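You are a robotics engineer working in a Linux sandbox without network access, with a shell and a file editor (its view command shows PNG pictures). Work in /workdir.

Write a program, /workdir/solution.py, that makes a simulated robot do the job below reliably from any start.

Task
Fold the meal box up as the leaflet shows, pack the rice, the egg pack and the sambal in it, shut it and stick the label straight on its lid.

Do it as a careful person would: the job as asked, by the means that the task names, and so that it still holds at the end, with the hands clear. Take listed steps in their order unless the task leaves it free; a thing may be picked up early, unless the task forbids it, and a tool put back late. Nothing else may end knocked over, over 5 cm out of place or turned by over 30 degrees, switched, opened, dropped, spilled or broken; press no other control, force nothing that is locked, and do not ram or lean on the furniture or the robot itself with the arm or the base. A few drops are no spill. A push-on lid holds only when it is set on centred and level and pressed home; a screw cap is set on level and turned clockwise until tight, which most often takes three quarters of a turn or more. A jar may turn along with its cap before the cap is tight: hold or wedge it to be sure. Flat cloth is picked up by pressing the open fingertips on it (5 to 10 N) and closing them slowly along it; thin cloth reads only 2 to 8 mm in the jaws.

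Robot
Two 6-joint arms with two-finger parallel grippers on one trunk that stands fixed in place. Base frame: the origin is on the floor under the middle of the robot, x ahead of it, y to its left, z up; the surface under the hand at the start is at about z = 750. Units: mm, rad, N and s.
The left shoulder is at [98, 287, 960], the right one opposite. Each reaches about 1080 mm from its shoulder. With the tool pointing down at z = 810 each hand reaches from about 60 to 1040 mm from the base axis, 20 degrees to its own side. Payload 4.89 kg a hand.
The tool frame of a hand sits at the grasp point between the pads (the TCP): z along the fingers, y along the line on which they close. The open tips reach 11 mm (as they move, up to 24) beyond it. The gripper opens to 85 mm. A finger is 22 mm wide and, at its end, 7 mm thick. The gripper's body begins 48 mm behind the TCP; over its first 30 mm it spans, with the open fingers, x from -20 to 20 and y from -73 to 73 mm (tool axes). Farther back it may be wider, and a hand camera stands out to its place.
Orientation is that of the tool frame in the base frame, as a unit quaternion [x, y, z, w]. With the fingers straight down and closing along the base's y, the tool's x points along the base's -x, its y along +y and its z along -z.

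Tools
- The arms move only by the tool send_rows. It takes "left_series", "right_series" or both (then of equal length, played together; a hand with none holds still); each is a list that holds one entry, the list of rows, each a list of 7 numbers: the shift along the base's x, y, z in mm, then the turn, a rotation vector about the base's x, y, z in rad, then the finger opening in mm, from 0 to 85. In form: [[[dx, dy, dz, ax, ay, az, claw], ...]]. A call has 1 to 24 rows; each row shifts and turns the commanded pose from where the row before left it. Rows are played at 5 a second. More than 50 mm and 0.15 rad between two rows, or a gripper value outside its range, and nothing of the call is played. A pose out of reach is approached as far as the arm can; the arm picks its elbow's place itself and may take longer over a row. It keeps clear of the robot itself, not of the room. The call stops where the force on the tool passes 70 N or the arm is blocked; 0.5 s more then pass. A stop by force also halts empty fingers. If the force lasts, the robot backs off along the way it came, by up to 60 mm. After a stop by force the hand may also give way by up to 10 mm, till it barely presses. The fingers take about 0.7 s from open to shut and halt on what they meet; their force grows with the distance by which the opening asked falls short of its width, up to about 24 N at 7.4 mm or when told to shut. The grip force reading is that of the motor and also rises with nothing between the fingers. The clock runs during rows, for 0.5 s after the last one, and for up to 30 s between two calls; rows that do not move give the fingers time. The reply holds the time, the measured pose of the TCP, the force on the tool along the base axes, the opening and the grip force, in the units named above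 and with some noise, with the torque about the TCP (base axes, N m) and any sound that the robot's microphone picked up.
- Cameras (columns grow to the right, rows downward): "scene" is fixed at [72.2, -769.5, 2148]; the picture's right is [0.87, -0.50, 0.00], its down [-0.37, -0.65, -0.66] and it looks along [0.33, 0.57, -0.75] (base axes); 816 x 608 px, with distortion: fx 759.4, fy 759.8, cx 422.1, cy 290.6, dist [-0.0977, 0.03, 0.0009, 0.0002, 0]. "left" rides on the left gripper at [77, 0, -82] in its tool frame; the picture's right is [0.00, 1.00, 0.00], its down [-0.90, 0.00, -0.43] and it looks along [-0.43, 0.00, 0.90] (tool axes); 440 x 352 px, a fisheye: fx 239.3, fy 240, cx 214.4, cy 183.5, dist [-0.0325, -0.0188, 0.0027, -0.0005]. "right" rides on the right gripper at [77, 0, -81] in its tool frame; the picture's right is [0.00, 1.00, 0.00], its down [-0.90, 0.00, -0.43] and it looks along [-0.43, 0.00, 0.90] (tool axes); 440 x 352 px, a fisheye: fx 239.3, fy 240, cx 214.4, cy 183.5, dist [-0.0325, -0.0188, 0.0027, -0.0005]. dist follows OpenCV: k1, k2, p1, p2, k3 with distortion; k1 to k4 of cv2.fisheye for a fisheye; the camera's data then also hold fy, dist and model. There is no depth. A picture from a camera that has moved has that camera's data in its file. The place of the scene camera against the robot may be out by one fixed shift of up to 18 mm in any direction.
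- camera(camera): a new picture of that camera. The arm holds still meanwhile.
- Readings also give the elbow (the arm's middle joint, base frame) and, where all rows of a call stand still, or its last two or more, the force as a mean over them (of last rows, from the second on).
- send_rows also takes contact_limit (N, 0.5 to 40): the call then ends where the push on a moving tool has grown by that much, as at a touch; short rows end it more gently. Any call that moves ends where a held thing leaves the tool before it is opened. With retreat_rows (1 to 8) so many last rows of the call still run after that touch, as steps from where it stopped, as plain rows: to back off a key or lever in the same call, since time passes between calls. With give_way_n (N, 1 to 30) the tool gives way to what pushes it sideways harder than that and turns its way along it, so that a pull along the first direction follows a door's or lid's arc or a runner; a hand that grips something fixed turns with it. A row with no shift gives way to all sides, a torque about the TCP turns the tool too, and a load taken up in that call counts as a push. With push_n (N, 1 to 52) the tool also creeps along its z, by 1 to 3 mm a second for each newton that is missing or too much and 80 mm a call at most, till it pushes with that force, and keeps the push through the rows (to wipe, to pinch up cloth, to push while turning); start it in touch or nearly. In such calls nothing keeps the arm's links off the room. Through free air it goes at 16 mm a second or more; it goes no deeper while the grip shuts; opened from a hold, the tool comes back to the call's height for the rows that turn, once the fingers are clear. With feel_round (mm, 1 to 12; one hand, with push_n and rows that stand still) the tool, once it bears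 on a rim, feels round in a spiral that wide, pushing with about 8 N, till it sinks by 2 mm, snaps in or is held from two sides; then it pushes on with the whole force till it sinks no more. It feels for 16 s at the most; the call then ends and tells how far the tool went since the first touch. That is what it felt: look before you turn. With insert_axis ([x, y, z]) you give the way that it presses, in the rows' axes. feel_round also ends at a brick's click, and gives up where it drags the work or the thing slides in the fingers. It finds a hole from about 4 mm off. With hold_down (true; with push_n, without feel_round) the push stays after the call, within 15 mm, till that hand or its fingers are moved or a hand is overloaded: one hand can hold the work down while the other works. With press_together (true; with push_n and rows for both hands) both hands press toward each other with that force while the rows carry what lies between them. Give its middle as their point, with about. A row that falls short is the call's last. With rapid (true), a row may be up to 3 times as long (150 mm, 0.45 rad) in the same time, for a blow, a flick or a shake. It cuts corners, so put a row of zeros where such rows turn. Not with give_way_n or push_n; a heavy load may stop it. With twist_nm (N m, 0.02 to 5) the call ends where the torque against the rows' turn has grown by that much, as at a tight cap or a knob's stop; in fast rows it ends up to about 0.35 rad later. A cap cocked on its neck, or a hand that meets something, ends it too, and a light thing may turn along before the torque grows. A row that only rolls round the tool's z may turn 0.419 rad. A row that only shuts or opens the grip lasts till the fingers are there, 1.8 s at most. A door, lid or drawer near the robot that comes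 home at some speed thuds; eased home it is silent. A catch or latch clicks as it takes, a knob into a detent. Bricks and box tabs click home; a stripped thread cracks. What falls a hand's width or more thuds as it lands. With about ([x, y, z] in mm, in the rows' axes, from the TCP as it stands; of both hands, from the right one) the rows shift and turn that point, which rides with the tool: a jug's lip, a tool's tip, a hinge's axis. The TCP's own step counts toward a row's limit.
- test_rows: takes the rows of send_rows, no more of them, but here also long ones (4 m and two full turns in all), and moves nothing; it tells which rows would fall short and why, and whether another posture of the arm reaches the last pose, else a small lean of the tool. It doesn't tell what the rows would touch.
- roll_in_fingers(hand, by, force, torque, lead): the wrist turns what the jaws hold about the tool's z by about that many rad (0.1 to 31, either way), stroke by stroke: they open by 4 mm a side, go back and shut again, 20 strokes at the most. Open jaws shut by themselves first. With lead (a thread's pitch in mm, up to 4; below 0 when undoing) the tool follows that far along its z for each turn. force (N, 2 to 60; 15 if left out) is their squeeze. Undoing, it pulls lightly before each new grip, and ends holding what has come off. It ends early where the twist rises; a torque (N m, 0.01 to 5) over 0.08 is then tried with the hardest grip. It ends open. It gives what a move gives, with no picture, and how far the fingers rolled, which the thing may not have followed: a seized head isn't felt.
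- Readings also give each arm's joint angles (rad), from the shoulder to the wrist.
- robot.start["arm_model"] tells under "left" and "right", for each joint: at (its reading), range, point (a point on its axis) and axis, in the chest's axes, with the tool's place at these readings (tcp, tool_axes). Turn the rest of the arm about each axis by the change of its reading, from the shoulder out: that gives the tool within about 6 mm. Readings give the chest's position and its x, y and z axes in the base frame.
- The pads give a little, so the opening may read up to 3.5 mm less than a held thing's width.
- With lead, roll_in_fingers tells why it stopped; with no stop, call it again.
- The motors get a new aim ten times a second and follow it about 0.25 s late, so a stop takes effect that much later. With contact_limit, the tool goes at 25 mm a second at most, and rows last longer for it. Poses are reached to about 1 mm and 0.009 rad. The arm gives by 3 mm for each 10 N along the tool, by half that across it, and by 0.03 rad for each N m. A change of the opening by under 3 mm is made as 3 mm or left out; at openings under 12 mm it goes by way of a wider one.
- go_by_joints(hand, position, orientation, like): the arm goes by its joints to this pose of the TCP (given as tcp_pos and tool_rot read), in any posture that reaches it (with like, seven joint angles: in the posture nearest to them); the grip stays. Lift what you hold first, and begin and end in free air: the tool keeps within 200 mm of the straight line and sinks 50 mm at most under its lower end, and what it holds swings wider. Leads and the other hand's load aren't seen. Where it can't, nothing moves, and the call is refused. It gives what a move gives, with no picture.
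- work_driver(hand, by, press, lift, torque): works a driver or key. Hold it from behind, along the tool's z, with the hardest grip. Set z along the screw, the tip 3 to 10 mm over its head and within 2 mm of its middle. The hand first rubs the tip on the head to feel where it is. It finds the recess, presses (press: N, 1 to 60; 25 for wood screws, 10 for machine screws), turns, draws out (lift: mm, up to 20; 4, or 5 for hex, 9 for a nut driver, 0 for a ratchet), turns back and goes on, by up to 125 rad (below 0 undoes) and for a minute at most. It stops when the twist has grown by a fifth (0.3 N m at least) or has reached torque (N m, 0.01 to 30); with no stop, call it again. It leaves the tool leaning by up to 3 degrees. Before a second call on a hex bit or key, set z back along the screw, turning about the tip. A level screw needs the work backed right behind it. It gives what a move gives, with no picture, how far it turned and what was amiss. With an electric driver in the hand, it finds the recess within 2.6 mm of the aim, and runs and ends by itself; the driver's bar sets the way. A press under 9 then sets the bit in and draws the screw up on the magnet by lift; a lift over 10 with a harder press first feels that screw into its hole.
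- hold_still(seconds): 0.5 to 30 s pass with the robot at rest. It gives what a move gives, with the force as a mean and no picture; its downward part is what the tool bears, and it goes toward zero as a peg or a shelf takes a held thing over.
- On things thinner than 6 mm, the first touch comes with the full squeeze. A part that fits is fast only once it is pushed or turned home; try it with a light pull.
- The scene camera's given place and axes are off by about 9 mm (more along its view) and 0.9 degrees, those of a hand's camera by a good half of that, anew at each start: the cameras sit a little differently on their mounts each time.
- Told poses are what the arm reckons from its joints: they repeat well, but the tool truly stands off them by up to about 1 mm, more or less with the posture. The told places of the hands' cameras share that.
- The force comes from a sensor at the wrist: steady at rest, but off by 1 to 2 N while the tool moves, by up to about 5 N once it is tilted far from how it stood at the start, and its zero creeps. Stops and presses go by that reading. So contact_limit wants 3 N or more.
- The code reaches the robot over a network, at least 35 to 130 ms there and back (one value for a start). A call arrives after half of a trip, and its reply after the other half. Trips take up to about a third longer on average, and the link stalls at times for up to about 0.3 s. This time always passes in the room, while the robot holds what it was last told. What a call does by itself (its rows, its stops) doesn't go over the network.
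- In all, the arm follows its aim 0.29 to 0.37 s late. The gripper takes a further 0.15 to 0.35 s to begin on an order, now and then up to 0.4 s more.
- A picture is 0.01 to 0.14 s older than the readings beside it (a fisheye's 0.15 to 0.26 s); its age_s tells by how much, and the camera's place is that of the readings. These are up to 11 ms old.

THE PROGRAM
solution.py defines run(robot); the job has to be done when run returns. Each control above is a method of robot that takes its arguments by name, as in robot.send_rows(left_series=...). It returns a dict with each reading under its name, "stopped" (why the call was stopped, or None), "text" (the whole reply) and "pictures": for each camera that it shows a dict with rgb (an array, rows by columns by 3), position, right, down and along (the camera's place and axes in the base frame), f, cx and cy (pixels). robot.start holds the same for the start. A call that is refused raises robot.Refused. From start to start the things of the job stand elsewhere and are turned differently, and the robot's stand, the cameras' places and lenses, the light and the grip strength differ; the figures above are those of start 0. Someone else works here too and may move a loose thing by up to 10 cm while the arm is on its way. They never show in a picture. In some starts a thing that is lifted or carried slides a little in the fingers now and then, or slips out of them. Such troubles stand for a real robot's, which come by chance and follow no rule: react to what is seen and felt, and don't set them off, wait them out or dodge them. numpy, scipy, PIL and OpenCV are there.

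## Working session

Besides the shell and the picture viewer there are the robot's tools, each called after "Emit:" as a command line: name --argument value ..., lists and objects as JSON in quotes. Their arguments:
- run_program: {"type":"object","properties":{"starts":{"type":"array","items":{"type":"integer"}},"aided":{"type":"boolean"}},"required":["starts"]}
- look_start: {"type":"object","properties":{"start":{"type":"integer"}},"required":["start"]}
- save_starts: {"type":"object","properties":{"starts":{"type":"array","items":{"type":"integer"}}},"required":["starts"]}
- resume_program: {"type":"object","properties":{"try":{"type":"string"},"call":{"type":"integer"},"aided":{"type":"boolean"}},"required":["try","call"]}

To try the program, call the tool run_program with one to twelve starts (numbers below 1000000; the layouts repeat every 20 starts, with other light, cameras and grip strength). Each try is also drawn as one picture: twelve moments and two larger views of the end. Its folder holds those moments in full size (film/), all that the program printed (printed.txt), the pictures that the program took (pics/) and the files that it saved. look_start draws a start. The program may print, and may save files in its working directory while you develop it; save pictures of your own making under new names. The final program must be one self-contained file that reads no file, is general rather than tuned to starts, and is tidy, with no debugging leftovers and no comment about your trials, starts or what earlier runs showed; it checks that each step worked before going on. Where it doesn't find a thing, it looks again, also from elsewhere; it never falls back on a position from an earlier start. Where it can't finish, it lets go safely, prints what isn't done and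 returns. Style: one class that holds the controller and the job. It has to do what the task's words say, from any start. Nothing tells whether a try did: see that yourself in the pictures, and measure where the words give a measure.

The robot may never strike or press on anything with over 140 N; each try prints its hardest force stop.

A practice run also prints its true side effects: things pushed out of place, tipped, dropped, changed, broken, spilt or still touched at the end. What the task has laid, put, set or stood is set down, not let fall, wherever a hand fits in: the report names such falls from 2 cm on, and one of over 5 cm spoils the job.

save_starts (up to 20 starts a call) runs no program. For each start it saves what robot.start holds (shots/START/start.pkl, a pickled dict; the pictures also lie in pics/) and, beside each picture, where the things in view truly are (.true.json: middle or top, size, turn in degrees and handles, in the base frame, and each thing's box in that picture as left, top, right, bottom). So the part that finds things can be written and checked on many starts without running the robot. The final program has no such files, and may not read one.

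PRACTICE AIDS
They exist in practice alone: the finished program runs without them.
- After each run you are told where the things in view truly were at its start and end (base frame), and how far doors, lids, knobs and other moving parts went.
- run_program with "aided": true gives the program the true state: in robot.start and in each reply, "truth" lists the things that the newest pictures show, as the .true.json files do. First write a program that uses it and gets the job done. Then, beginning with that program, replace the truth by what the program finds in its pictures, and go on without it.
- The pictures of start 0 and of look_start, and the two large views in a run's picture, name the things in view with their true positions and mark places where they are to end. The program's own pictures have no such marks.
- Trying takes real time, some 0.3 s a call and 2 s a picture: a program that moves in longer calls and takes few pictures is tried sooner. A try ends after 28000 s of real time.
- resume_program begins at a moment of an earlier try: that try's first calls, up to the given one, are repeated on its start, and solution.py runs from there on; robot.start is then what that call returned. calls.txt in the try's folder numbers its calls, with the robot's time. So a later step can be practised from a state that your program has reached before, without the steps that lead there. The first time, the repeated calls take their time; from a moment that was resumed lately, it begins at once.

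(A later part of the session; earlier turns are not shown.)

```bash
cd /workdir; cat job.py; cat steps.py; cat dev.py; cat solution.py
```

```text
import numpy as np
from scipy.spatial.transform import Rotation as Rot

LEFT, RIGHT = 1, -1
HAND = {LEFT: 'left', RIGHT: 'right'}
DOWN = np.diag([-1.0, 1.0, -1.0])
CARD = 2.6
HALF_U, HALF_V, WALL = 60.4, 98.4, 73.0


def rot(axis, degrees):
    return Rot.from_euler(axis, degrees, degrees=True).as_matrix()


def sin(degrees):
    return np.sin(np.radians(degrees))


def cos(degrees):
    return np.cos(np.radians(degrees))


def tool(turn=0.0, left=0.0, near=0.0):
    """Fingers down, turned about their own axis, the hand leaning to the left and toward the robot."""
    return rot('y', -near) @ rot('x', -left) @ rot('z', turn) @ DOWN


def tip_length(opening):
    """How far the fingertips reach beyond the TCP."""
    return 24 - 57 * (cos(6) - np.sqrt(1 - (opening / 114 - sin(6)) ** 2))


def chain(lengths, bends):
    """Reach and height of the lower free edge of a row of hinged panels."""
    a = np.cumsum(bends)
    return (np.dot(lengths, cos(a)) + CARD / 2 * sin(a[-1]),
            np.dot(lengths, sin(a)) + CARD / 2 * (1 - cos(a[-1])))


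def beside(angle, length, height, lean):
    """Where the shut fingers' tip stands, out from a flap's hinge, when they touch its outside."""
    up = np.arange(0.0, 42)
    half = np.where(up < 7, 3.7 + np.sqrt(3.3 ** 2 - np.maximum(3.3 - up, 0) ** 2), 13)
    x = up * sin(lean) - half * cos(lean)
    z = height + up * cos(lean) + half * sin(lean)
    along = (z - CARD / 2 + CARD / 2 * cos(angle)) / sin(angle)
    face = along * cos(angle) + CARD / 2 * sin(angle)
    return np.max((face - x)[along <= length]), height


def outline(corners, spacing=15.0):
    """Points along a closed polygon."""
    corners = np.array(corners, float)
    return np.vstack([np.linspace(a, b, int(np.linalg.norm(b - a) / spacing) + 1, endpoint=False)
                      for a, b in zip(corners, np.roll(corners, -1, 0))])


def mirrored(corners, side):
    return outline(np.array(corners) * [1, side])


def gap(points, poses, block):
    """Least distance from box-frame points to a rectangle (middle, turn, half sizes), for each pose x, y, turn of the box."""
    middle, turn, half = block
    z = np.exp(1j * np.radians(poses[:, 2:])) * (points @ [1, 1j]) + (poses[:, :2] - middle[:2]) @ [[1], [1j]]
    z = z * np.exp(-1j * np.radians(turn))
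    x, y = np.abs(z.real) - half[0], np.abs(z.imag) - half[1]
    return (np.hypot(np.maximum(x, 0), np.maximum(y, 0)) + np.minimum(np.maximum(x, y), 0)).min(1)


# Plan views in the box's frame (ahead, sideways) of what must stay clear of the other things.
BODY = [(-135, -150), (-135, 150), (95, 150), (95, -150)]
FLAT_SIDE = [(-62, 100), (-62, 251), (62, 251), (62, 100)]
EDGE_FINGER = [(-12, 250), (-12, 276), (12, 276), (12, 250)]
WING_HAND = [(200, 90), (200, 135), (322, 165), (333, 135), (310, 90)]
EAR_HAND = [(128, 125), (132, 240), (118, 262), (37, 278), (-10, 265), (-130, 220), (-130, 125)]
SIDE_HAND = [(-22, 190), (-16, 328), (16, 328), (22, 190)]


class Job:
    def __init__(self, robot):
        self.robot = robot
        self.state = robot.start
        self.aim = {s: self.pose(s) for s in HAND}
        self.grip = {s: float(np.clip(self.read(s, 'gripper_width'), 0, 85)) for s in HAND}
        self.origin = np.array([0.0, 0.0, 750.0])
        self.axes = np.eye(3)
        self.shape = {}

    # ---------------------------------------------------------------- moving
    def read(self, side, what):
        return np.array(self.state[HAND[side] + '_' + what], float)

    def pose(self, side):
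        return self.read(side, 'tcp_pos'), Rot.from_quat(self.read(side, 'tool_rot')).as_matrix()

    def tip(self, side):
        p, r = self.pose(side)
        return self.axes.T @ (p + r[:, 2] * tip_length(self.grip[side]) - self.origin)

    def at(self, point, orientation, opening=0.0, across=0.0):
        r = self.axes @ orientation
        return self.origin + self.axes @ np.array(point, float) - r @ [0, across, tip_length(opening)], r, opening

    def by(self, side, shift, opening=None):
        p, r = self.aim[side]
        return p + self.axes @ np.array(shift, float), r, self.grip[side] if opening is None else opening

    def send(self, rows, **options):
        self.state = self.robot.send_rows(**{HAND[s] + '_series': [r] for s, r in rows.items()}, **options)
        return self.state['stopped']

    def move(self, ways, step=48.0, turn=0.145, rest=0, **options):
        rows = {}
        for side, way in ways.items():
            (p0, r0), rows[side] = self.aim[side], []
            for p, r, opening, *pace in way:
                d, w = p - p0, Rot.from_matrix(r @ r0.T).as_rotvec()
                n = int(max(1, np.ceil(np.linalg.norm(d) / (pace[0] if pace else step)), np.ceil(np.linalg.norm(w) / turn)))
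                rows[side] += [[*map(float, d / n), *map(float, w / n), float(opening)]] * n
                p0, r0 = p, r
        count = max(map(len, rows.values())) + rest
        for r in rows.values():
            r += [[0.0] * 6 + r[-1][6:]] * (count - len(r))
        stopped = None
        for i in range(0, count, 24):
            stopped = self.send({s: r[i:i + 24] for s, r in rows.items()}, **options)
            for side, r in rows.items():
                self.grip[side] = r[i:i + 24][-1][6]
            if stopped:
                break
        for side, way in ways.items():
            self.aim[side] = self.pose(side) if stopped else way[-1][:2]
        return stopped

    def push(self, side, direction, force, rows=8, **options):
        self.send({side: [[0.0] * 6 + [self.grip[side]]] * rows}, push_n=force,
                  insert_axis=[float(x) for x in self.axes @ direction], **options)
        self.aim[side] = self.pose(side)

    def withdraw(self, side, shift, opening=None, **options):
        goal = self.by(side, shift, opening)
        if self.move({side: [goal]}, rest=1, **options):
            self.move({side: [goal]}, rest=1, **options)
        self.aim[side] = self.pose(side)

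    def hold(self, side, force):
        self.push(side, [0, 0, -1], force, hold_down=True)

    def wait(self, seconds):
        self.state = self.robot.hold_still(seconds=seconds)

    def note(self, text):
        pass

    # ---------------------------------------------------------------- folding
    def catch_edge(self, side, inward, force):
        self.push(side, [0, 0, -1], 4, rows=7)
        self.note('landed')
        self.push(side, inward, force, rows=9)
        self.note('edge')

    def let_go(self, side):
        self.withdraw(side, [0, 0, 22], min(self.grip[side] + 4, 85) if self.grip[side] else 0)

    def hold_base(self, side, worker_way):
        r = tool(-90 * side, left=30 * side)
        self.move({side: [self.at([-22, 60 * side, 120], r, 30), self.at([-22, 0, 10], r, 30)], -side: worker_way})
        self.hold(side, 32)
        self.note('base held')

    def hold_flat_side(self, side, worker_way):
        r = tool(-90 * side, left=3 * side)
        self.move({side: [self.at([-25, 225 * side, 110], r, 80), self.at([0, 228 * side, 8], r, 80)], -side: worker_way})
        self.hold(side, 28)
        self.note('side held')

    def fold_back(self, side):
        normal = np.array([0.944, 0.33 * side, 0])
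        edge = np.array([231.5, 120 * side, 0])
        r = tool(-70.7 * side)

        def arc(first, angles):
            x0, z0 = chain([WALL, 98], [first, 0])
            points = [chain([WALL, 98], [a, min(0.7 * (a - first), 13)]) for a in angles]
            return [self.by(side, [x - x0, 0, z - z0]) for x, z in points]

        start = edge + 13 * normal
        self.hold_base(-side, [self.at(start + [0, 0, 120], r), self.at(start + [0, 0, 2.5], r)])
        self.catch_edge(side, -normal, 9)
        way = arc(0, (1, 2.5, 5, 8, 12, 16, 20, 25, 30, 35, 40, 44))
        self.move({side: way}, step=15, rest=5)
        self.note('back lift')
        start = edge + 17 * normal + [0, 0, 3]
        r = tool(-70.7 * side, near=-10)
        self.move({side: way[::-1][1:5] + [self.at(start + [8, 0, 60], r), self.at(start, r)]}, step=25)
        self.note('back lifted')
        self.push(side, -normal, 5, rows=9)
        self.note('edge again')
        way = arc(7, (9, 12, 16, 21, 27, 34, 42, 50, 58, 66, 74, 80))
        for i in range(0, 12, 4):
            self.move({side: way[i:i + 4]}, step=20)
            self.note('back lift 2')
        self.move({side: way[::-1][1:9]}, step=30)
        self.note('back lifted 2')

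        def back(angle, radius, s, lead=0.0):
            lean = np.interp(angle, [30, 70], [10, 0])
            x, z = beside(angle, radius, radius * sin(angle) - np.interp(angle, [30, 90], [28, 22]) * (sin(angle) if angle > 90 else 1), lean)
            return self.at([HALF_U + x - lead, s * side, z], tool(-90 * side, near=-lean))

        self.let_go(-side)
        self.hold_flat_side(-side, [back(22, 176, 114, -6)])
        self.locate()
        path = [(a, 176, 114, 3) for a in (28, 36, 45, 55, 65, 75, 85, 95, 105, 115)]
        path += [(122, 160, 80), (128, 125, 30), (134, 103, -15), (143, 103, -15), (151, 103, -15), (157, 103, -15)]
        for i in range(0, 16, 4):
            self.move({side: [back(*p) for p in path[i:i + 4]]}, step=25)
            self.note('back')
        self.wait(4)
        self.note('back held')
        self.move({side: [back(*p) for p in path[::-1][3:11]]}, step=35)
        self.withdraw(side, [15, 70 * side, 0])
        self.note('back done')
        self.shape['B'] = 86

    def best_place(self, lying, needs):
        """A place for the box within easy reach where it and the hands keep off the board and the feeder.

        lying: the box's own outline; needs: (weight, outline, block) for each thing to keep apart."""
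        here = np.array([*self.origin[:2], np.degrees(np.arctan2(self.axes[1, 0], self.axes[0, 0]))])
        grid = np.stack(np.meshgrid(self.first_x + np.arange(-25, 146, 10), np.arange(-160, 221, 10), np.arange(-30, 31, 5)), -1)
        poses = np.vstack([here, grid.reshape(-1, 3)])
        x, y, turn = poses.T
        cost = (np.maximum(530 - x, 0) / 12) ** 2 + (np.maximum(x - 620, 0) / 30) ** 2 + (np.maximum(abs(y) - 50, 0) / 40) ** 2 + (turn / 8) ** 2
        cost += np.abs(poses - here) @ [0.005, 0.005, 0.02] + 4 * (np.arange(len(poses)) > 0)
        for weight, points, block in needs + [(1, lying, self.board), (1, lying, self.feeder)]:
            cost += weight * (np.maximum(24 - gap(points, poses, block), 0) / 3) ** 2
        for i in np.argsort(cost):
            way = np.linspace(here, poses[i], 12)
            gaps = [gap(lying, way, block) for block in (self.board, self.feeder)]
            if all(g.min() >= min(g[0], 15) - 2 for g in gaps):
                return None if i == 0 else poses[i]

    def slide_box(self, side, place):
        """Slides the box over the table by its upright tuck flap."""
        if place is None:
            return
        r = tool(-90 * side, near=-4)
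        self.move({side: [self.at([70, 190 * side, 290], r, 85), self.at([84, 0, 290], r, 85), self.at([79, 0, 228], r, 85)]})
        self.move({side: [self.by(side, [0, 0, 0], 0)]}, rest=1)
        self.note('tuck held')
        p, r = self.aim[side]
        origin, axes = np.array([*place[:2], self.origin[2]]), rot('z', place[2])
        turn = axes @ self.axes.T
        self.move({side: [(origin + turn @ (p - self.origin), turn @ r, 0)]}, step=15, turn=0.06, rest=1)
        self.origin, self.axes = origin, axes
        self.note('slid')
        self.move({side: [self.by(side, [0, 0, 0], 60)]}, rest=1)
        self.move({side: [self.by(side, [4, 0, 65]), self.by(side, [-10, 190 * side, 65])]})
        self.note('slid')
        self.locate()

    def make_room(self, stage):
        flat = {'walls': (LEFT, RIGHT), 'left': (LEFT, RIGHT), 'right': (RIGHT,)}[stage]
        lying = np.vstack([outline(BODY)] + [mirrored(FLAT_SIDE, s) for s in flat])
        ears = [(mirrored(EAR_HAND, RIGHT), self.feeder)]
        left = [(mirrored(EDGE_FINGER, LEFT), self.board)]
        right = [(mirrored(SIDE_HAND, RIGHT), self.feeder)]
        now, later = {'walls': (ears, left + right), 'left': (left, right), 'right': (right, [])}[stage]
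        return self.best_place(lying, [(1, *n) for n in now] + [(0.04, *n) for n in later])

    def fold_front(self, side):
        r = tool(-90 * side)
        self.hold_base(-side, [self.at([0, 230 * side, 200], r), self.at([-147, 120 * side, 110], r), self.at([-147, 22 * side, 40], r),
                               self.at([-147, 22 * side, 2.5], r)])
        self.catch_edge(side, [1, 0, 0], 12)
        way = [self.by(side, [75 * (1 - cos(a)), 0, WALL * sin(a)]) for a in range(3, 49, 3)]
        self.move({side: way})
        self.note('front lift')
        self.withdraw(side, [-34, 0, -12])
        self.note('front lifted')

        def front(angle, lead=0.0):
            lean = np.interp(angle, [50, 120], [22, 5])
            x, z = beside(angle, WALL, WALL * sin(angle) - 16 * (sin(angle) if angle > 90 else 1), lean)
            return self.at([-HALF_U - x + lead, -50 * side, z], tool(-90 * side, near=lean))

        self.let_go(-side)
        self.hold_flat_side(-side, [front(19, -10)])
        angles = [(19, 3), (26, 3), (33, 3), (41, 2), (50, 1), (60,), (70,), (80,), (90,), (100,), (110,), (120,), (131,), (141,), (150,), (158,)]
        for i in range(0, 16, 8):
            self.locate()
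            self.move({side: [front(*a) for a in angles[i:i + 8]]}, step=15)
            self.note('front')
        self.wait(4)
        self.note('front held')
        self.move({side: [front(a) for a in (130, 115, 100, 85, 72)]}, step=20)
        self.move({side: [self.at([-120, 0, 110], r), self.at([-100, 200 * side, 130], r)]})
        self.note('front done')
        self.shape['F'] = 86

    def fold_ears(self, side):
        def ear(end, angle, gap=0.0):
            if end > 0:
                r = rot('z', 4 * side) @ tool(0, left=side * np.interp(angle, [0, 110], [47, 55]))
            else:
                r = tool(0, left=side * np.interp(angle, [0, 70], [28, 34]), near=np.interp(angle, [0, 90, 150], [19, 8, -6]))
            along = np.array([-end * sin(angle), side * cos(angle), 0])
            out = np.array([end * cos(angle), side * sin(angle), 0])
            finger = max(-out @ r @ [x, y, -4] + 4 * np.hypot(*(out @ r)[::2]) for x in (-7, 7) for y in (-7, 7))
            finger = max(finger, *(-out @ r @ [x, y, -7] for x in (-11, 11) for y in (-13, 13)))
            radius, height = np.interp(angle, [0, 90], [44, 37]), np.interp(angle, [60, 130], [14, 19])
            on_wall = np.array([0, side * 95, height]) + radius * along + (CARD / 2 + finger + gap) * out
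            return self.at([end * HALF_U, 0, 0] + rot('y', 4 * end) @ on_wall, r)

        def shifted(pose, shift):
            return (pose[0] + self.axes @ np.array(shift, float), *pose[1:])

        for end in (1, -1):
            first = ear(end, 0, 30)
            self.move({side: [shifted(first, [0, 45 * side, 110]), shifted(first, [0, 10 * side, 30 if end > 0 else 70]), first]})
            self.note('at ear')
            self.locate()
            angles = [0, 15, 30, 45, 60, 75, 90, 105, 120, 134, 146, 154]
            for i in range(0, 12, 6):
                self.move({side: [ear(end, a) for a in angles[i:i + 6]]}, step=14)
                self.note('ear')
            self.wait(3)
            self.note('ear held')
            last = ear(end, 70)
            self.move({side: [ear(end, a) for a in (130, 110, 90)] + [last, shifted(last, [-10, 35 * side, 40]), shifted(last, [-20, 70 * side, 100])]}, step=30)
            self.note('ear done')

    def hold_inside(self, side, worker_way):
        r = tool(-45 * side, left=8 * side, near=5)
        self.move({side: [self.at([-25, 150 * side, 130], r), self.at([-15, 40 * side, 110], r), self.at([-3, 28 * side, 6], r)], -side: worker_way})
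        self.hold(side, 28)
        self.note('held')

    def roll_side(self, side):
        start = np.array([0, side * (247.5 + 14), 0])
        self.hold_inside(-side, [self.at(start + [0, 0, 130], tool()), self.at(start + [0, 0, 2.5], tool())])
        self.locate()
        self.catch_edge(side, [0, -side, 0], 12)
        way = [self.by(side, [0, -side * 77 * (1 - cos(a)), 75 * sin(a)]) for a in (2, *range(5, 58, 4))]
        self.move({side: way})
        self.note('side lift')
        self.withdraw(side, [0, 42 * side, -10])
        self.note('side lifted')
        self.locate()

        def fingertip(s, z, lean, opening, finger):
            r = tool(0, left=lean * side, near=np.interp(lean, [10, 35], [4, 0]))
            return self.at(np.array([0, side * s, z]) + 3.3 * r[:, 2], r, opening, across=finger * side * (opening / 2 + 3.5))

        def pusher(slope, lead=0.0):
            s, z = np.add(chain([WALL, 6.9], [0, slope / 5]), beside(slope, 69.3, 69.3 * sin(slope) - 22, 22))
            return self.at([0, side * (HALF_V + s - lead), max(z, 5)], tool(0, left=22 * side))

        def roller(slope, lean, opening):
            return fingertip(175 + 51 * cos(slope) + 7 * sin(slope), 7 + 51 * sin(slope) - 7 * cos(slope), lean, opening, -1)

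        def lifter(angle, radius, off, lean, opening):
            return fingertip(HALF_V + radius * cos(angle) + off * sin(angle), CARD / 2 + radius * sin(angle) - off * cos(angle), lean, opening, 1)

        def pad(s, z, lean, opening):
            return self.at([0, side * s, z], tool(0, left=lean * side), opening, across=side * opening / 2)

        def under_flap(slope, depth, gap=0.0, lean=28, opening=50):
            s, z = chain([WALL, 6.9, 69.3], [0, slope / 5, slope * 0.8])
            return pad(HALF_V + s + gap - depth * sin(lean), z - depth * cos(lean), lean, opening)

        self.hold(-side, 42)
        self.move({side: [under_flap(50, -10, 45), under_flap(20, 19, 12)]}, rest=2)
        self.move({side: [under_flap(*p) for p in ((20, 19), (27, 19), (35, 19), (45, 21), (54, 26))]}, step=12)
        self.note('pushed')
        self.move({side: [pad(196, 20, 28, 36), pad(187, 5, 28, 24), pad(183, 2.5, 28, 24)]}, step=12)
        self.note('low')
        for way in ([(179, 2.5, 25), (176, 2.5, 21)], [(173, 3, 16)], [(170, 4.5, 11)], [(167, 6, 6)], [(164, 7, 3)]):
            self.move({side: [pad(*p, 24) for p in way]}, step=14, turn=0.05)
            self.note('corner')
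        self.wait(2)
        self.note('corner')
        self.move({side: [pad(180, 12, 8, 30), pad(196, 45, 18, 30), pad(218, 84, 22, 30), pad(252, 80, 22, 24), roller(62, 22, 24)]})
        self.note('off')
        for way in ([roller(*p) for p in ((72, 22, 24), (85, 25, 24), (100, 29, 30), (115, 35, 38), (130, 40, 46))] + [lifter(0, 86, -3.5, 40, 50)],
                    [lifter(0, 82, -1.9, 40, 50), lifter(0, 78.5, -1.9, 40, 50)],
                    [lifter(*p, 50) for p in ((3, 77.5, -1, 40), (7, 76.5, 0.5, 42), (12, 75, 2.5, 45), (20, 72, 4.6, 48))],
                    [lifter(*p, 50) for p in ((32, 69, 4.6, 50), (45, 66, 4.6, 48), (60, 63, 4.6, 42), (74, 61, 4.6, 32), (86, 58, 4.6, 18))]):
            self.move({side: way}, step=14)
            self.note('roll')

        def astride(u, z, near, opening):
            return self.at([u, side * (101 - max(opening, 9.5) / 2), z], tool(0, near=near), opening)

        for way in ([lifter(88, 52, 4.6, 8, 50), astride(8, 42, 12, 46)], [astride(14, 34, 18, 38)], [astride(18, 30, 22, 28)], [astride(20, 28, 22, 16)],
                    [astride(20, 28, 22, 0)]):
            self.move({side: way}, step=14, rest=1)
            self.note('down')
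        self.push(side, [0, 0, -1], 15, rows=10)
        self.note('palm')
        self.push(side, [0, 0, -1], 30, rows=10)
        self.note('palm')
        self.withdraw(side, [0, 0, 12], 30)
        self.note('opened')
        self.move({side: [self.by(side, [-10, 0, 80]), self.by(side, [-20, 60 * side, 130])]})
        self.note('rolled')
from dev import *
def steps(d):
        d.move({RIGHT:[d.at([60,-120,330],tool())],LEFT:[d.at([0,200,300],tool(-30))]}); d.pic()
        d.fold_back(RIGHT); d.pic()
        d.let_go(LEFT); d.move({LEFT:[d.by(LEFT,[-30,0,130])]})
        d.locate(); p=d.make_room('walls'); print(p); d.slide_box(RIGHT,p); d.pic(); d.locate()
        d.fold_front(RIGHT); d.pic()
        d.fold_ears(RIGHT)
        d.let_go(LEFT); d.hold_flat_side(RIGHT,[d.by(LEFT,[0,0,100])]); d.pic()
        d.fold_ears(LEFT); d.pic()
        d.let_go(RIGHT)
        print(d.make_room('left'))
        d.roll_side(LEFT); d.pic()
import numpy as np, time
from job import *
from lib import SH
np.set_printoptions(precision=1,suppress=True,linewidth=200)
import pickle
class Tape:
    """records calls; on a resume, serves the first n calls from an earlier try's tape"""
    def __init__(s,robot,tr=None,n=0):
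        s.r=robot; s.Refused=robot.Refused; s.n=n; s._n=0
        s.tape=pickle.load(open(f'/workdir/runs/{tr}/tape.pkl','rb'))[:n+1] if tr else [('start',{},robot.start)]
        s.start=s.tape[0][2]
    @property
    def live(s): return s._n>=s.n
    def __getattr__(s,name):
        def call(**kw):
            s._n+=1
            if s._n<=s.n:
                nm,k,r=s.tape[s._n]
                if nm!=name: raise RuntimeError(f'tape mismatch at {s._n}: {nm} vs {name}')
                return r
            r=getattr(s.r,name)(**kw); s.tape.append((name,kw,r)); return r
        return call
    def save(s): pickle.dump(s.tape,open('tape.pkl','wb'))
class Dev(Job):
    def __init__(s,robot):
        super().__init__(robot); s.t0=time.time(); s.truth={}; s.last={}; s.eat(s.state); s.locate(); s.first_x=s.origin[0]; s.things()
    def eat(s,r):
        s.truth={t['name']:t for t in r.get('truth',[])}
    def locate(s):
        if 'meal box' not in s.truth: s.pic()
        b=s.truth['meal box']; s.origin=np.array([b['centre'][0],b['centre'][1],750.]); s.axes=rot('z',b['yaw']+90)
    def things(s):
        T=s.truth; L=T['label']; s.feeder=(np.array(L['centre'])+rot('z',L['yaw'])@[0,25,0],L['yaw'],(60,71))
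        s.board=(sum(np.array(T[k]['centre']) for k in('rice','egg pack','sambal'))/3,T['rice']['yaw'],(62,138))
    def pic(s,c='scene'):
        r=s.robot.camera(camera=c); s.eat(r); return r['pictures'][c]
    def send(s,rows,**o):
        st=super().send(rows,**o); s.eat(s.state)
        x=[l for l in s.state['text'].split('\n') if not l.startswith(('left','right','chest','clock','stopped: None','stops so')) and l.strip()]
        if x and getattr(s.robot,'live',1): print('     >>',x)
        return st
    def wait(s,t): super().wait(t); s.eat(s.state)
    def note(s,tag):
        o=f'{tag} #{s.robot._n} t={s.state["clock"]}'
        for h in HAND:
            cur=np.r_[s.tip(h),s.read(h,'force')]
            if np.abs(cur-s.last.get(h,cur+9)).max()<1.5: continue
            s.last[h]=cur; o+=f' |{HAND[h][0]} {s.tip(h)} F{s.axes.T@s.read(h,"force")} w{s.read(h,"gripper_width"):.0f}'
        now={SH[n]:t['now'] for n,t in s.truth.items() if n in SH}
        a=' '.join(f'{k}={v:.0f}' for k,v in now.items() if abs(v-s.last.get(k,0))>0.9)
        s.last.update({k:v for k,v in now.items() if abs(v-s.last.get(k,0))>0.9})
        b=s.truth.get('meal box')
        if b:
            d=s.axes.T@(np.array(b['centre'])-s.origin-[0,0,1]); y=b['yaw']+90-np.degrees(np.arctan2(s.axes[1,0],s.axes[0,0]))
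            if np.abs(d).max()>1.1 or abs(y)>0.5 or b['tilt']: a+=f" box{d} yaw{y:.0f} tilt{b['tilt']}"
        import re
        if getattr(s.robot,'live',1): print(re.sub(r' +',' ',o+' | '+a).replace('[ ','['))
import sys; sys.path.insert(0,'/workdir')
from steps import *
def run(robot):
    t=Tape(robot,'035_start0',92)
    try:
        d=Dev(t); steps(d)
        print(time.time()-d.t0)
    finally: t.save()
```

```bash
cd /workdir; ls runs | tail -8; cat runs/036_start0/printed.txt | tail -60; cat runs/036_start0/calls.txt | tail -30
```

```text
030_start0
030_start4
031_start0
032_start0
033_start0
034_start0
035_start0
036_start0
[510.  60. -10.]
None
corner #92 t=216.1 |l [0.7 157.8 8.7] F[2.4 18.1 1.5] w28 | Lin=7 Ltop=84
off #93 t=218.6 |l [-0.6 217.8 40.1] F[-0.4 -0.5 1.3] w24 | Lin=24 Ltop=44
roll #94 t=220.7 |l [-0.6 160.4 20.8] F[0.4 0.7 3.9] w50 | Lin=51 Ltop=87
roll #95 t=221.9 |l [-0.7 152.9 19.5] F[-0.3 1.2 3.4] w50 | Ltop=95 Lout=3
roll #96 t=224.3 |l [-0.1 150.1 41.9] F[-3.8 9.4 4.2] w52 |r [-4.9 -29.1 3.8] F[-3.7 -8.5 41.8] w0 | Lin=38 Ltop=84 Lout=16
     >> ['stopped in row 7 (left hand): the held thing left the tool; the commanded pose is now the measured one']
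roll #97 t=226.3 |l [-0.2 108.6 69.8] F[-0.8 0.7 1.3] w50 | Ltop=64 Lin=34 Lout=62
down #98 t=229.1 |l [8.5 78.1 46.8] F[-0.5 1.9 8.8] w60 |r [-3.7 -27.4 3.9] F[-1.9 -3.7 42.6] w0 | Lin=49 Ltop=55 Lout=89 Lfe=89 Lbe=145 F=86 B=87 Lwing=-1 box[1.8 1.3 0. ] yaw-1 tilt0
down #99 t=230.9 |l [15.3 81.2 38.2] F[3.6 -2. 6. ] w61 | Lin=45 Ltop=59 Lout=87 Lbe=138 B=85 box[1.8 1.3 0. ] yaw-1 tilt0
     >> ['stopped in row 2 (left hand): the held thing left the tool; the commanded pose is now the measured one']
down #100 t=232.3 |l [18.8 82.8 38. ] F[-3.4 -4.4 6.4] w63 | Lin=47 Ltop=58 Lout=86 Lbe=135 box[1.8 1.3 0. ] yaw-1 tilt0
     >> ['stopped in row 2 (left hand): the held thing left the tool; the commanded pose is now the measured one']
down #101 t=233.7 |l [20.6 87.8 36.8] F[-4.7 -4.5 6.9] w68 | Ltop=55 Lin=50 Lout=84 Lbe=129 B=82 box[1.8 1.3 0. ] yaw-1 tilt0
down #102 t=235.5 |l [21.4 93.2 35.6] F[-1.9 -11.6 23.1] w74 |r [-3.7 -27.1 3.9] F[-1.4 -2.6 41.1] w0 | Ltop=48 Lout=83 Lin=59 Lbe=124 B=82 box[2.8 1.5 0. ] yaw-1 tilt0
palm #103 t=238.2 |l [21. 94.7 36.1] F[-1.7 -7.9 14.8] w74 | Lbe=122 Lfe=88 box[2.8 1.5 0. ] yaw-1 tilt0
palm #104 t=240.9 |l [21.4 92. 33.4] F[-1.1 -15.7 29.6] w73 | Lout=84 Ltop=44 Lin=64 Lbe=126 B=84 box[2.7 2.4 0. ] yaw-1 tilt0
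opened #105 t=242.1 |l [20.5 95.3 37.6] F[-0.4 -6.7 11. ] w72 | Ltop=49 Lout=82 Lin=58 Lbe=121 B=83 box[2.7 2.4 0. ] yaw-1 tilt0
rolled #106 t=244.3 |l [-0.1 158.1 162. ] F[0.4 -1. -0.8] w30 |r [-3.5 -26.9 3.9] F[-1.4 -0.4 41.6] w0 | B=81 Lin=33 Ltop=50 Lfe=87 Lbe=88 lid=2 box[2.7 2.4 0. ] yaw-1 tilt0
88.56056308746338
78 188.3 s send_rows
79 190.6 s send_rows
80 193.2 s send_rows
81 196.9 s send_rows
82 198.0 s send_rows
83 200.7 s send_rows
84 203.1 s send_rows
85 205.0 s send_rows
86 206.7 s send_rows
87 208.3 s send_rows
88 209.5 s send_rows
89 211.3 s send_rows
90 212.4 s send_rows
91 213.5 s send_rows
92 216.1 s hold_still
93 218.6 s send_rows
94 220.7 s send_rows
95 221.9 s send_rows
96 224.3 s send_rows
97 226.3 s send_rows
98 229.1 s send_rows
99 230.9 s send_rows
100 232.3 s send_rows
101 233.7 s send_rows
102 235.5 s send_rows
103 238.2 s send_rows
104 240.9 s send_rows
105 242.1 s send_rows
106 244.3 s send_rows
107 244.3 s camera
```

```bash
cd /workdir; ls runs/036_start0 runs/036_start0/film runs/036_start0/pics | head -60; cat model.py; cat lib.py | head -40; cat tools.py
```

```text
runs/036_start0:
calls.txt
film
film.png
pics
printed.txt
solution.py
tape.pkl

runs/036_start0/film:
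00_197s.png
01_197s.png
02_208s.png
03_208s.png
04_221s.png
05_221s.png
06_234s.png
07_234s.png
08_244s.png
09_244s.png
10_244s.png
11_244s.png

runs/036_start0/pics:
141_scene.json
141_scene.png
"""Offline geometry: hand, box panels, arm kinematics."""
import numpy as np, cv2
from functools import lru_cache
from scipy.spatial.transform import Rotation as Rot
from lib import Rx,Ry,Rz,DOWN
def tipz(g):
    p0=np.radians(-6); return 24-57*(np.cos(p0)-np.cos(np.arcsin(g/114+np.sin(p0))))
def prism(yh,x0,x1):
    return [np.array([[x,y,24-h] for y,h in yh]) for x in (x0,x1)]
def bar(a,b,w):
    a=np.array(a,float);b=np.array(b,float);d=(b-a)/np.linalg.norm(b-a);n=np.array([-d[1],d[0]])*w/2
    return [a-n-d*w/3,a+n-d*w/3,b+n+d*w/3,b-n+d*w/3]
@lru_cache(None)
def hand(g):
    t=24-tipz(g); y=g/2; P={}
    k=np.array([np.interp(g,[0,30,85],[60,64,67]),np.interp(g,[0,30,85],[94,101,118])])
    for s,n in ((1,'+'),(-1,'-')):
        m=lambda L:[(s*a,b) for a,b in L]
        P['pad'+n]=prism(m([(y,t),(y+7,t),(y+7,t+40),(y,t+40)]),-11,11)
        P['back'+n]=prism(m([(y+7,t+7),(y+13,t+7),(y+13,t+45),(y+7,t+45)]),-11,11)
        P['foll'+n]=prism(m([(y+5,t+42),(y+15,t+43),(y+30,t+48),(y+30,t+58),(y+5,t+54)]),-14,14)
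        P['coup'+n]=prism(m(bar((y+25,t+53),k,12)),-14,14)
        P['link'+n]=prism(m(bar((y+8,t+50),(13,110),12)),-19.5,19.5)
        P['drv'+n]=prism(m(bar(k,(32,108),13)),-14,14)
    P['palm']=prism([(-28,78),(28,78),(44,105),(40,130),(-40,130),(-44,105)],-17,17)
    a=np.linspace(0,2*np.pi,12,endpoint=False)
    P['body']=[np.stack([40*np.cos(a),40*np.sin(a),0*a+24-h],1) for h in (115,215)]
    P['wrist']=[np.stack([45*np.cos(a),45*np.sin(a),0*a+24-h],1) for h in (215,325)]
    P['box']=prism([(-20,108),(20,108),(20,160),(-20,160)],-60,-36)
    q=np.array([(62,114),(86,102),(101,140),(78,150)])
    P['cam']=[np.array([[x,yy,24-h] for x,h in q]) for yy in (-20,20)]
    q=np.array([(36,142),(72,126),(78,138),(40,156)])
    P['brk']=[np.array([[x,yy,24-h] for x,h in q]) for yy in (-10,10)]
    return P
@lru_cache(None)
def cloud(g,d=4.0):
    out={}
    for n,(A,B) in hand(g).items():
        pts=[]; dd=d*(2 if n in('body','wrist') else 1)
        ring=lambda Q:np.vstack([np.linspace(Q[i],Q[(i+1)%len(Q)],int(np.linalg.norm(A[i]-A[(i+1)%len(Q)])/dd)+2) for i in range(len(Q))])
        a,b=ring(A),ring(B)
        for f in np.linspace(0,1,int(np.linalg.norm(A[0]-B[0])/dd)+2): pts.append(a+(b-a)*f)
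        for r in (a,b):
            for f in (0.33,0.66): pts.append(r.mean(0)+(r-r.mean(0))*f)
        out[n]=np.vstack(pts)
    return out
def rectp(u0,u1,v0,v1): return [(u0,v0),(u1,v0),(u1,v1),(u0,v1)]
def panels(**a):
    """name -> (R,t,outline in flat coordinates); angles in degrees"""
    out={}; I=(np.eye(3),np.array([0,0,1.3]))
    def fold(par,R,piv):
        piv=np.array(piv,float); return par[0]@R, par[0]@(piv-R@piv)+par[1]
    g=lambda k:a.get(k,0)
    F=fold(I,Ry(g('F')),(-60.4,0,0)); B=fold(I,Ry(-g('B')),(60.4,0,0)); L=fold(B,Ry(-g('lid')),(133.5,0,0)); T=fold(L,Ry(-g('tuck')),(251,0,0))
    out['base']=I+(rectp(-60.4,60.4,-98.4,98.4),); out['F']=F+(rectp(-133.5,-60.4,-95,95),); out['B']=B+(rectp(60.4,133.5,-95,95),)
    out['lid']=L+(rectp(133.5,251,-87,87),); out['tuck']=T+([(251,-82),(297,-82),(311,-76),(317,-62),(317,62),(311,76),(297,82),(251,82)],)
    for s,n in ((1,'L'),(-1,'R')):
        m=lambda P,k=1:[(k*u,s*v) for u,v in P]
        ear=[(63,95),(130,95),(130,127),(116,150),(63,150)]
        out[n+'fe']=fold(F,Rx(s*g(n+'fe')),(0,s*95,0))+(m(ear,-1),)
        out[n+'be']=fold(B,Rx(s*g(n+'be')),(0,s*95,0))+(m(ear),)
        out[n+'wing']=fold(L,Rx(s*g(n+'wing')),(0,s*86.9,0))+(m([(135,87),(142,110),(157,130),(185,147),(205,152.5),(220,153),(243,87)]),)
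        O=fold(I,Rx(s*g(n+'out')),(0,s*98.4,0)); W=fold(O,Rx(s*g(n+'top')),(0,s*171.3,0)); N=fold(W,Rx(s*g(n+'in')),(0,s*178.2,0))
        out[n+'out']=O+(m(rectp(-62,62,98.4,171.3)),); out[n+'top']=W+(m(rectp(-60,60,171.3,178.2)),); out[n+'in']=N+(m([(-57.5,178.2),(57.5,178.2),(54.5,249),(-54.5,249)]),)
    return out
def pdist(P,R,t,poly):
    q=(P-t)@R; poly=np.array(poly,float); a=poly; b=np.roll(poly,-1,0); e=b-a
    w=q[:,None,:2]-a[None]; f=np.clip((w*e).sum(-1)/(e*e).sum(-1),0,1); d=np.linalg.norm(w-f[...,None]*e,axis=-1).min(1)
    c=e[None,:,0]*w[...,1]-e[None,:,1]*w[...,0]; ins=(c>=0).all(1)|(c<=0).all(1)
    z=np.abs(q[:,2])
    return np.where(ins,z-1.3,np.hypot(d,np.maximum(z-1.3,0)))
def clear(p,R,g,pan,lim=12,skip=()):
    """list of (distance, part, panel) under lim; p = TCP in the box frame"""
    out=[]
    for n,c in cloud(round(g)).items():
        P=c@R.T+p
        if P[:,2].min()<lim: out.append((round(P[:,2].min(),1),n,'table'))
        for k,(Rk,t,poly) in pan.items():
            if k in skip: continue
            if np.abs((P-t)@Rk[:,2]).min()>lim+2: continue
            d=pdist(P,Rk,t,poly).min()
            if d<lim: out.append((round(d,1),n,k))
    return sorted(out)
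def render(pan,hands,az=-30,el=30,s=1.1,size=(440,400),c=(20,0,90)):
    from scipy.spatial import ConvexHull
    V=(Rz(az)@Ry(el)); f,r,u=V[:,0],-V[:,1],V[:,2]
    polys=[]
    for k,(R,t,poly) in pan.items(): polys.append((np.array([R@[a,b,0]+t for a,b in poly]),(140,190,220)))
    for p,R,g in hands:
        for n,(A,B) in hand(round(g)).items():
            A=A@R.T+p;B=B@R.T+p; col=(90,90,200) if n=='cam' else (130,130,130)
            polys+=[(A,col),(B,col)]+[(np.array([A[i],A[(i+1)%len(A)],B[(i+1)%len(A)],B[i]]),col) for i in range(len(A))]
    W,H=size; im=np.full((H,W,3),255,np.uint8); zb=np.full((H,W),1e9); yy,xx=np.mgrid[:H,:W]
    for Q,col in polys:
        Q=Q-np.array(c); x=W/2+s*Q@r; y=H/2-s*Q@u; z=Q@f
        n=np.cross(Q[1]-Q[0],Q[2]-Q[1]); n/=np.linalg.norm(n)+1e-9
        if abs(n@f)<0.02: continue
        co=np.linalg.lstsq(np.stack([x,y,0*x+1],1),z,rcond=None)[0]
        m=np.zeros((H,W),np.uint8); pts=np.round(np.stack([x,y],1)).astype(np.int32); cv2.fillPoly(m,[pts],1); cv2.polylines(m,[pts],True,2)
        zz=co[0]*xx+co[1]*yy+co[2]; k=(m>0)&(zz<zb); zb[k]=zz[k]
        im[k]=np.array(col)*(0.6+0.4*abs(n@f)); im[k&(m==2)]=40
    return im
class Arm:
    J=[0,1,3,4,5,6]
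    def __init__(s,m,chest=(0,0,960)):
        s.at=np.array(m['at'])[s.J]; s.ax=np.array(m['axis'])[s.J]; s.ax/=np.linalg.norm(s.ax,axis=1)[:,None]; s.pt=np.array(m['point'])[s.J]+chest
        s.rng=np.array(m['range'])[s.J]; s.tcp=np.array(m['tcp'])+chest; s.R=Rot.from_matrix(np.array(m['tool_axes']).T).as_matrix(); s.q=s.at.copy()
    def fk(s,q):
        R=np.eye(3); t=np.zeros(3); A=[];P=[]
        Rs=Rot.from_rotvec(s.ax*(q-s.at)[:,None]).as_matrix()
        for Rj,a,p in zip(Rs,s.ax,s.pt):
            A.append(R@a); P.append(R@p+t); t=R@(p-Rj@p)+t; R=R@Rj
        return R@s.tcp+t,R@s.R,np.array(A),np.array(P)
    def ik(s,p,R,q=None,n=30):
        q=(s.q if q is None else q).copy()
        for _ in range(n):
            pp,RR,A,P=s.fk(q); e=np.r_[(p-pp)/200,Rot.from_matrix(R@RR.T).as_rotvec()]
            J=np.vstack([np.cross(A,pp-P).T/200,A.T])
            if np.abs(e).max()<5e-4: break
            d=J.T@np.linalg.solve(J@J.T+1e-3*np.eye(6),e); d*=min(1,0.3/np.abs(d).max()); q=np.clip(q+d,s.rng[:,0],s.rng[:,1])
        return q,np.linalg.norm(e[:3])*200,np.degrees(np.linalg.norm(e[3:])),np.linalg.svd(J)[1][-1]
import numpy as np, time, cv2
from scipy.spatial.transform import Rotation as Rot, Slerp
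np.set_printoptions(precision=1,suppress=True,linewidth=200)
DOWN=Rot.from_quat([0,1,0,0]).as_matrix()
def Rz(a): return Rot.from_euler('z',a,degrees=True).as_matrix()
def Ry(a): return Rot.from_euler('y',a,degrees=True).as_matrix()
def Rx(a): return Rot.from_euler('x',a,degrees=True).as_matrix()
def unit(v): v=np.array(v,float); return v/np.linalg.norm(v)
SH={'meal box front wall':'F','meal box back wall':'B','meal box lid':'lid','meal box tuck flap':'tuck'}
for s in ('left','right'):
    for k,n in (('front ear','fe'),('back ear','be'),('outer wall','out'),('wall top','top'),('inner wall','in'),('lid wing','wing')):
        SH[f'meal box {s} {k}']=s[0].upper()+n
class Dev:
    def __init__(s,r):
        s.r=r; s.st=r.start; s.cmd={}; s.g={}; s.t0=time.time()
        for h in ('left','right'):
            s.sync(h); s.g[h]=float(np.clip(s.st[h+'_gripper_width'],0,85))
        s.box()
    def sync(s,h): s.cmd[h]=s.pose(h)
    def pose(s,h): return np.array(s.st[h+'_tcp_pos'],float),Rot.from_quat(s.st[h+'_tool_rot']).as_matrix()
    def thing(s,n):
        for t in s.st.get('truth',[]):
            if t['name']==n: return t
    def box(s):
        b=s.thing('meal box')
        if b: s.o=np.array([b['centre'][0],b['centre'][1],750.]); s.B=Rz(b['yaw']+90)
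    def P(s,u,v=None,z=None): return s.o+s.B@np.array(u if v is None else [u,v,z],float)
    def tip(s,h,L=24):
        p,R=s.pose(h); return s.B.T@(p+R[:,2]*L-s.o)
    def T(s,p,R,g=None,at=(0,0,24)):
        """pose with tool point `at` on box point p, orientation R in the box frame"""
        R=s.B@R; return (s.P(p)-R@np.array(at,float),R,g)
    def rows(s,h,way,step,turn):
        p0,R0=s.cmd[h]; g=s.g[h]; segs=[]
        for p,R,gg in way:
            d=p-p0; w=Rot.from_matrix(R@R0.T).as_rotvec(); g=g if gg is None else gg
            segs.append((d,w,g,int(max(1,np.ceil(np.linalg.norm(d)/step),np.ceil(np.linalg.norm(w)/turn)))))
            p0,R0=p,R
        return segs
    def move(s,step=45,turn=0.14,still=0,left=None,right=None,**kw):
import json,pickle,numpy as np,cv2
def truth(n):
    d={}
    for c in ('scene','left','right'):
        for t in json.load(open(f'shots/{n}/pics/000_{c}.true.json'))['things']:
            d.setdefault(t['name'],t)
    return d
def start(n): return pickle.load(open(f'shots/{n}/start.pkl','rb'))
def project(cam,P):
    P=np.asarray(P,float); d=P-np.array(cam['position'])
    x=d@np.array(cam['right']); y=d@np.array(cam['down']); z=d@np.array(cam['along'])
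    k=cam['dist']
    if cam['model']=='fisheye':
        r=np.hypot(x,y)+1e-9; t=np.arctan2(r,z)
        td=t*(1+k[0]*t**2+k[1]*t**4+k[2]*t**6+k[3]*t**8)
        u=td*x/r; v=td*y/r
    else:
        a=x/z;b=y/z;r2=a*a+b*b
        g=1+k[0]*r2+k[1]*r2**2+k[4]*r2**3
        u=a*g+2*k[2]*a*b+k[3]*(r2+2*a*a); v=b*g+k[2]*(r2+2*b*b)+2*k[3]*a*b
    return np.stack([cam['f']*u+cam['cx'],cam['fy']*v+cam['cy']],-1)
def load(f):
    c=json.load(open(f.replace('.png','.json'))); c['bgr']=cv2.imread(f); return c
def rect(cam,o,ex,ey,w,h,s=1.0,img=None):
    u,v=np.meshgrid(np.arange(int(w*s))/s,np.arange(int(h*s))/s)
    P=np.array(o,float)+u[...,None]*np.array(ex)+v[...,None]*np.array(ey)
    m=project(cam,P).astype(np.float32)
    return cv2.remap(cam['bgr'] if img is None else img,m[...,0],m[...,1],cv2.INTER_CUBIC)
def grid(ims,n):
    ims=list(ims); ims+=[ims[0]*0]*(-len(ims)%n)
    return np.vstack([np.hstack(ims[i:i+n]) for i in range(0,len(ims),n)])
```

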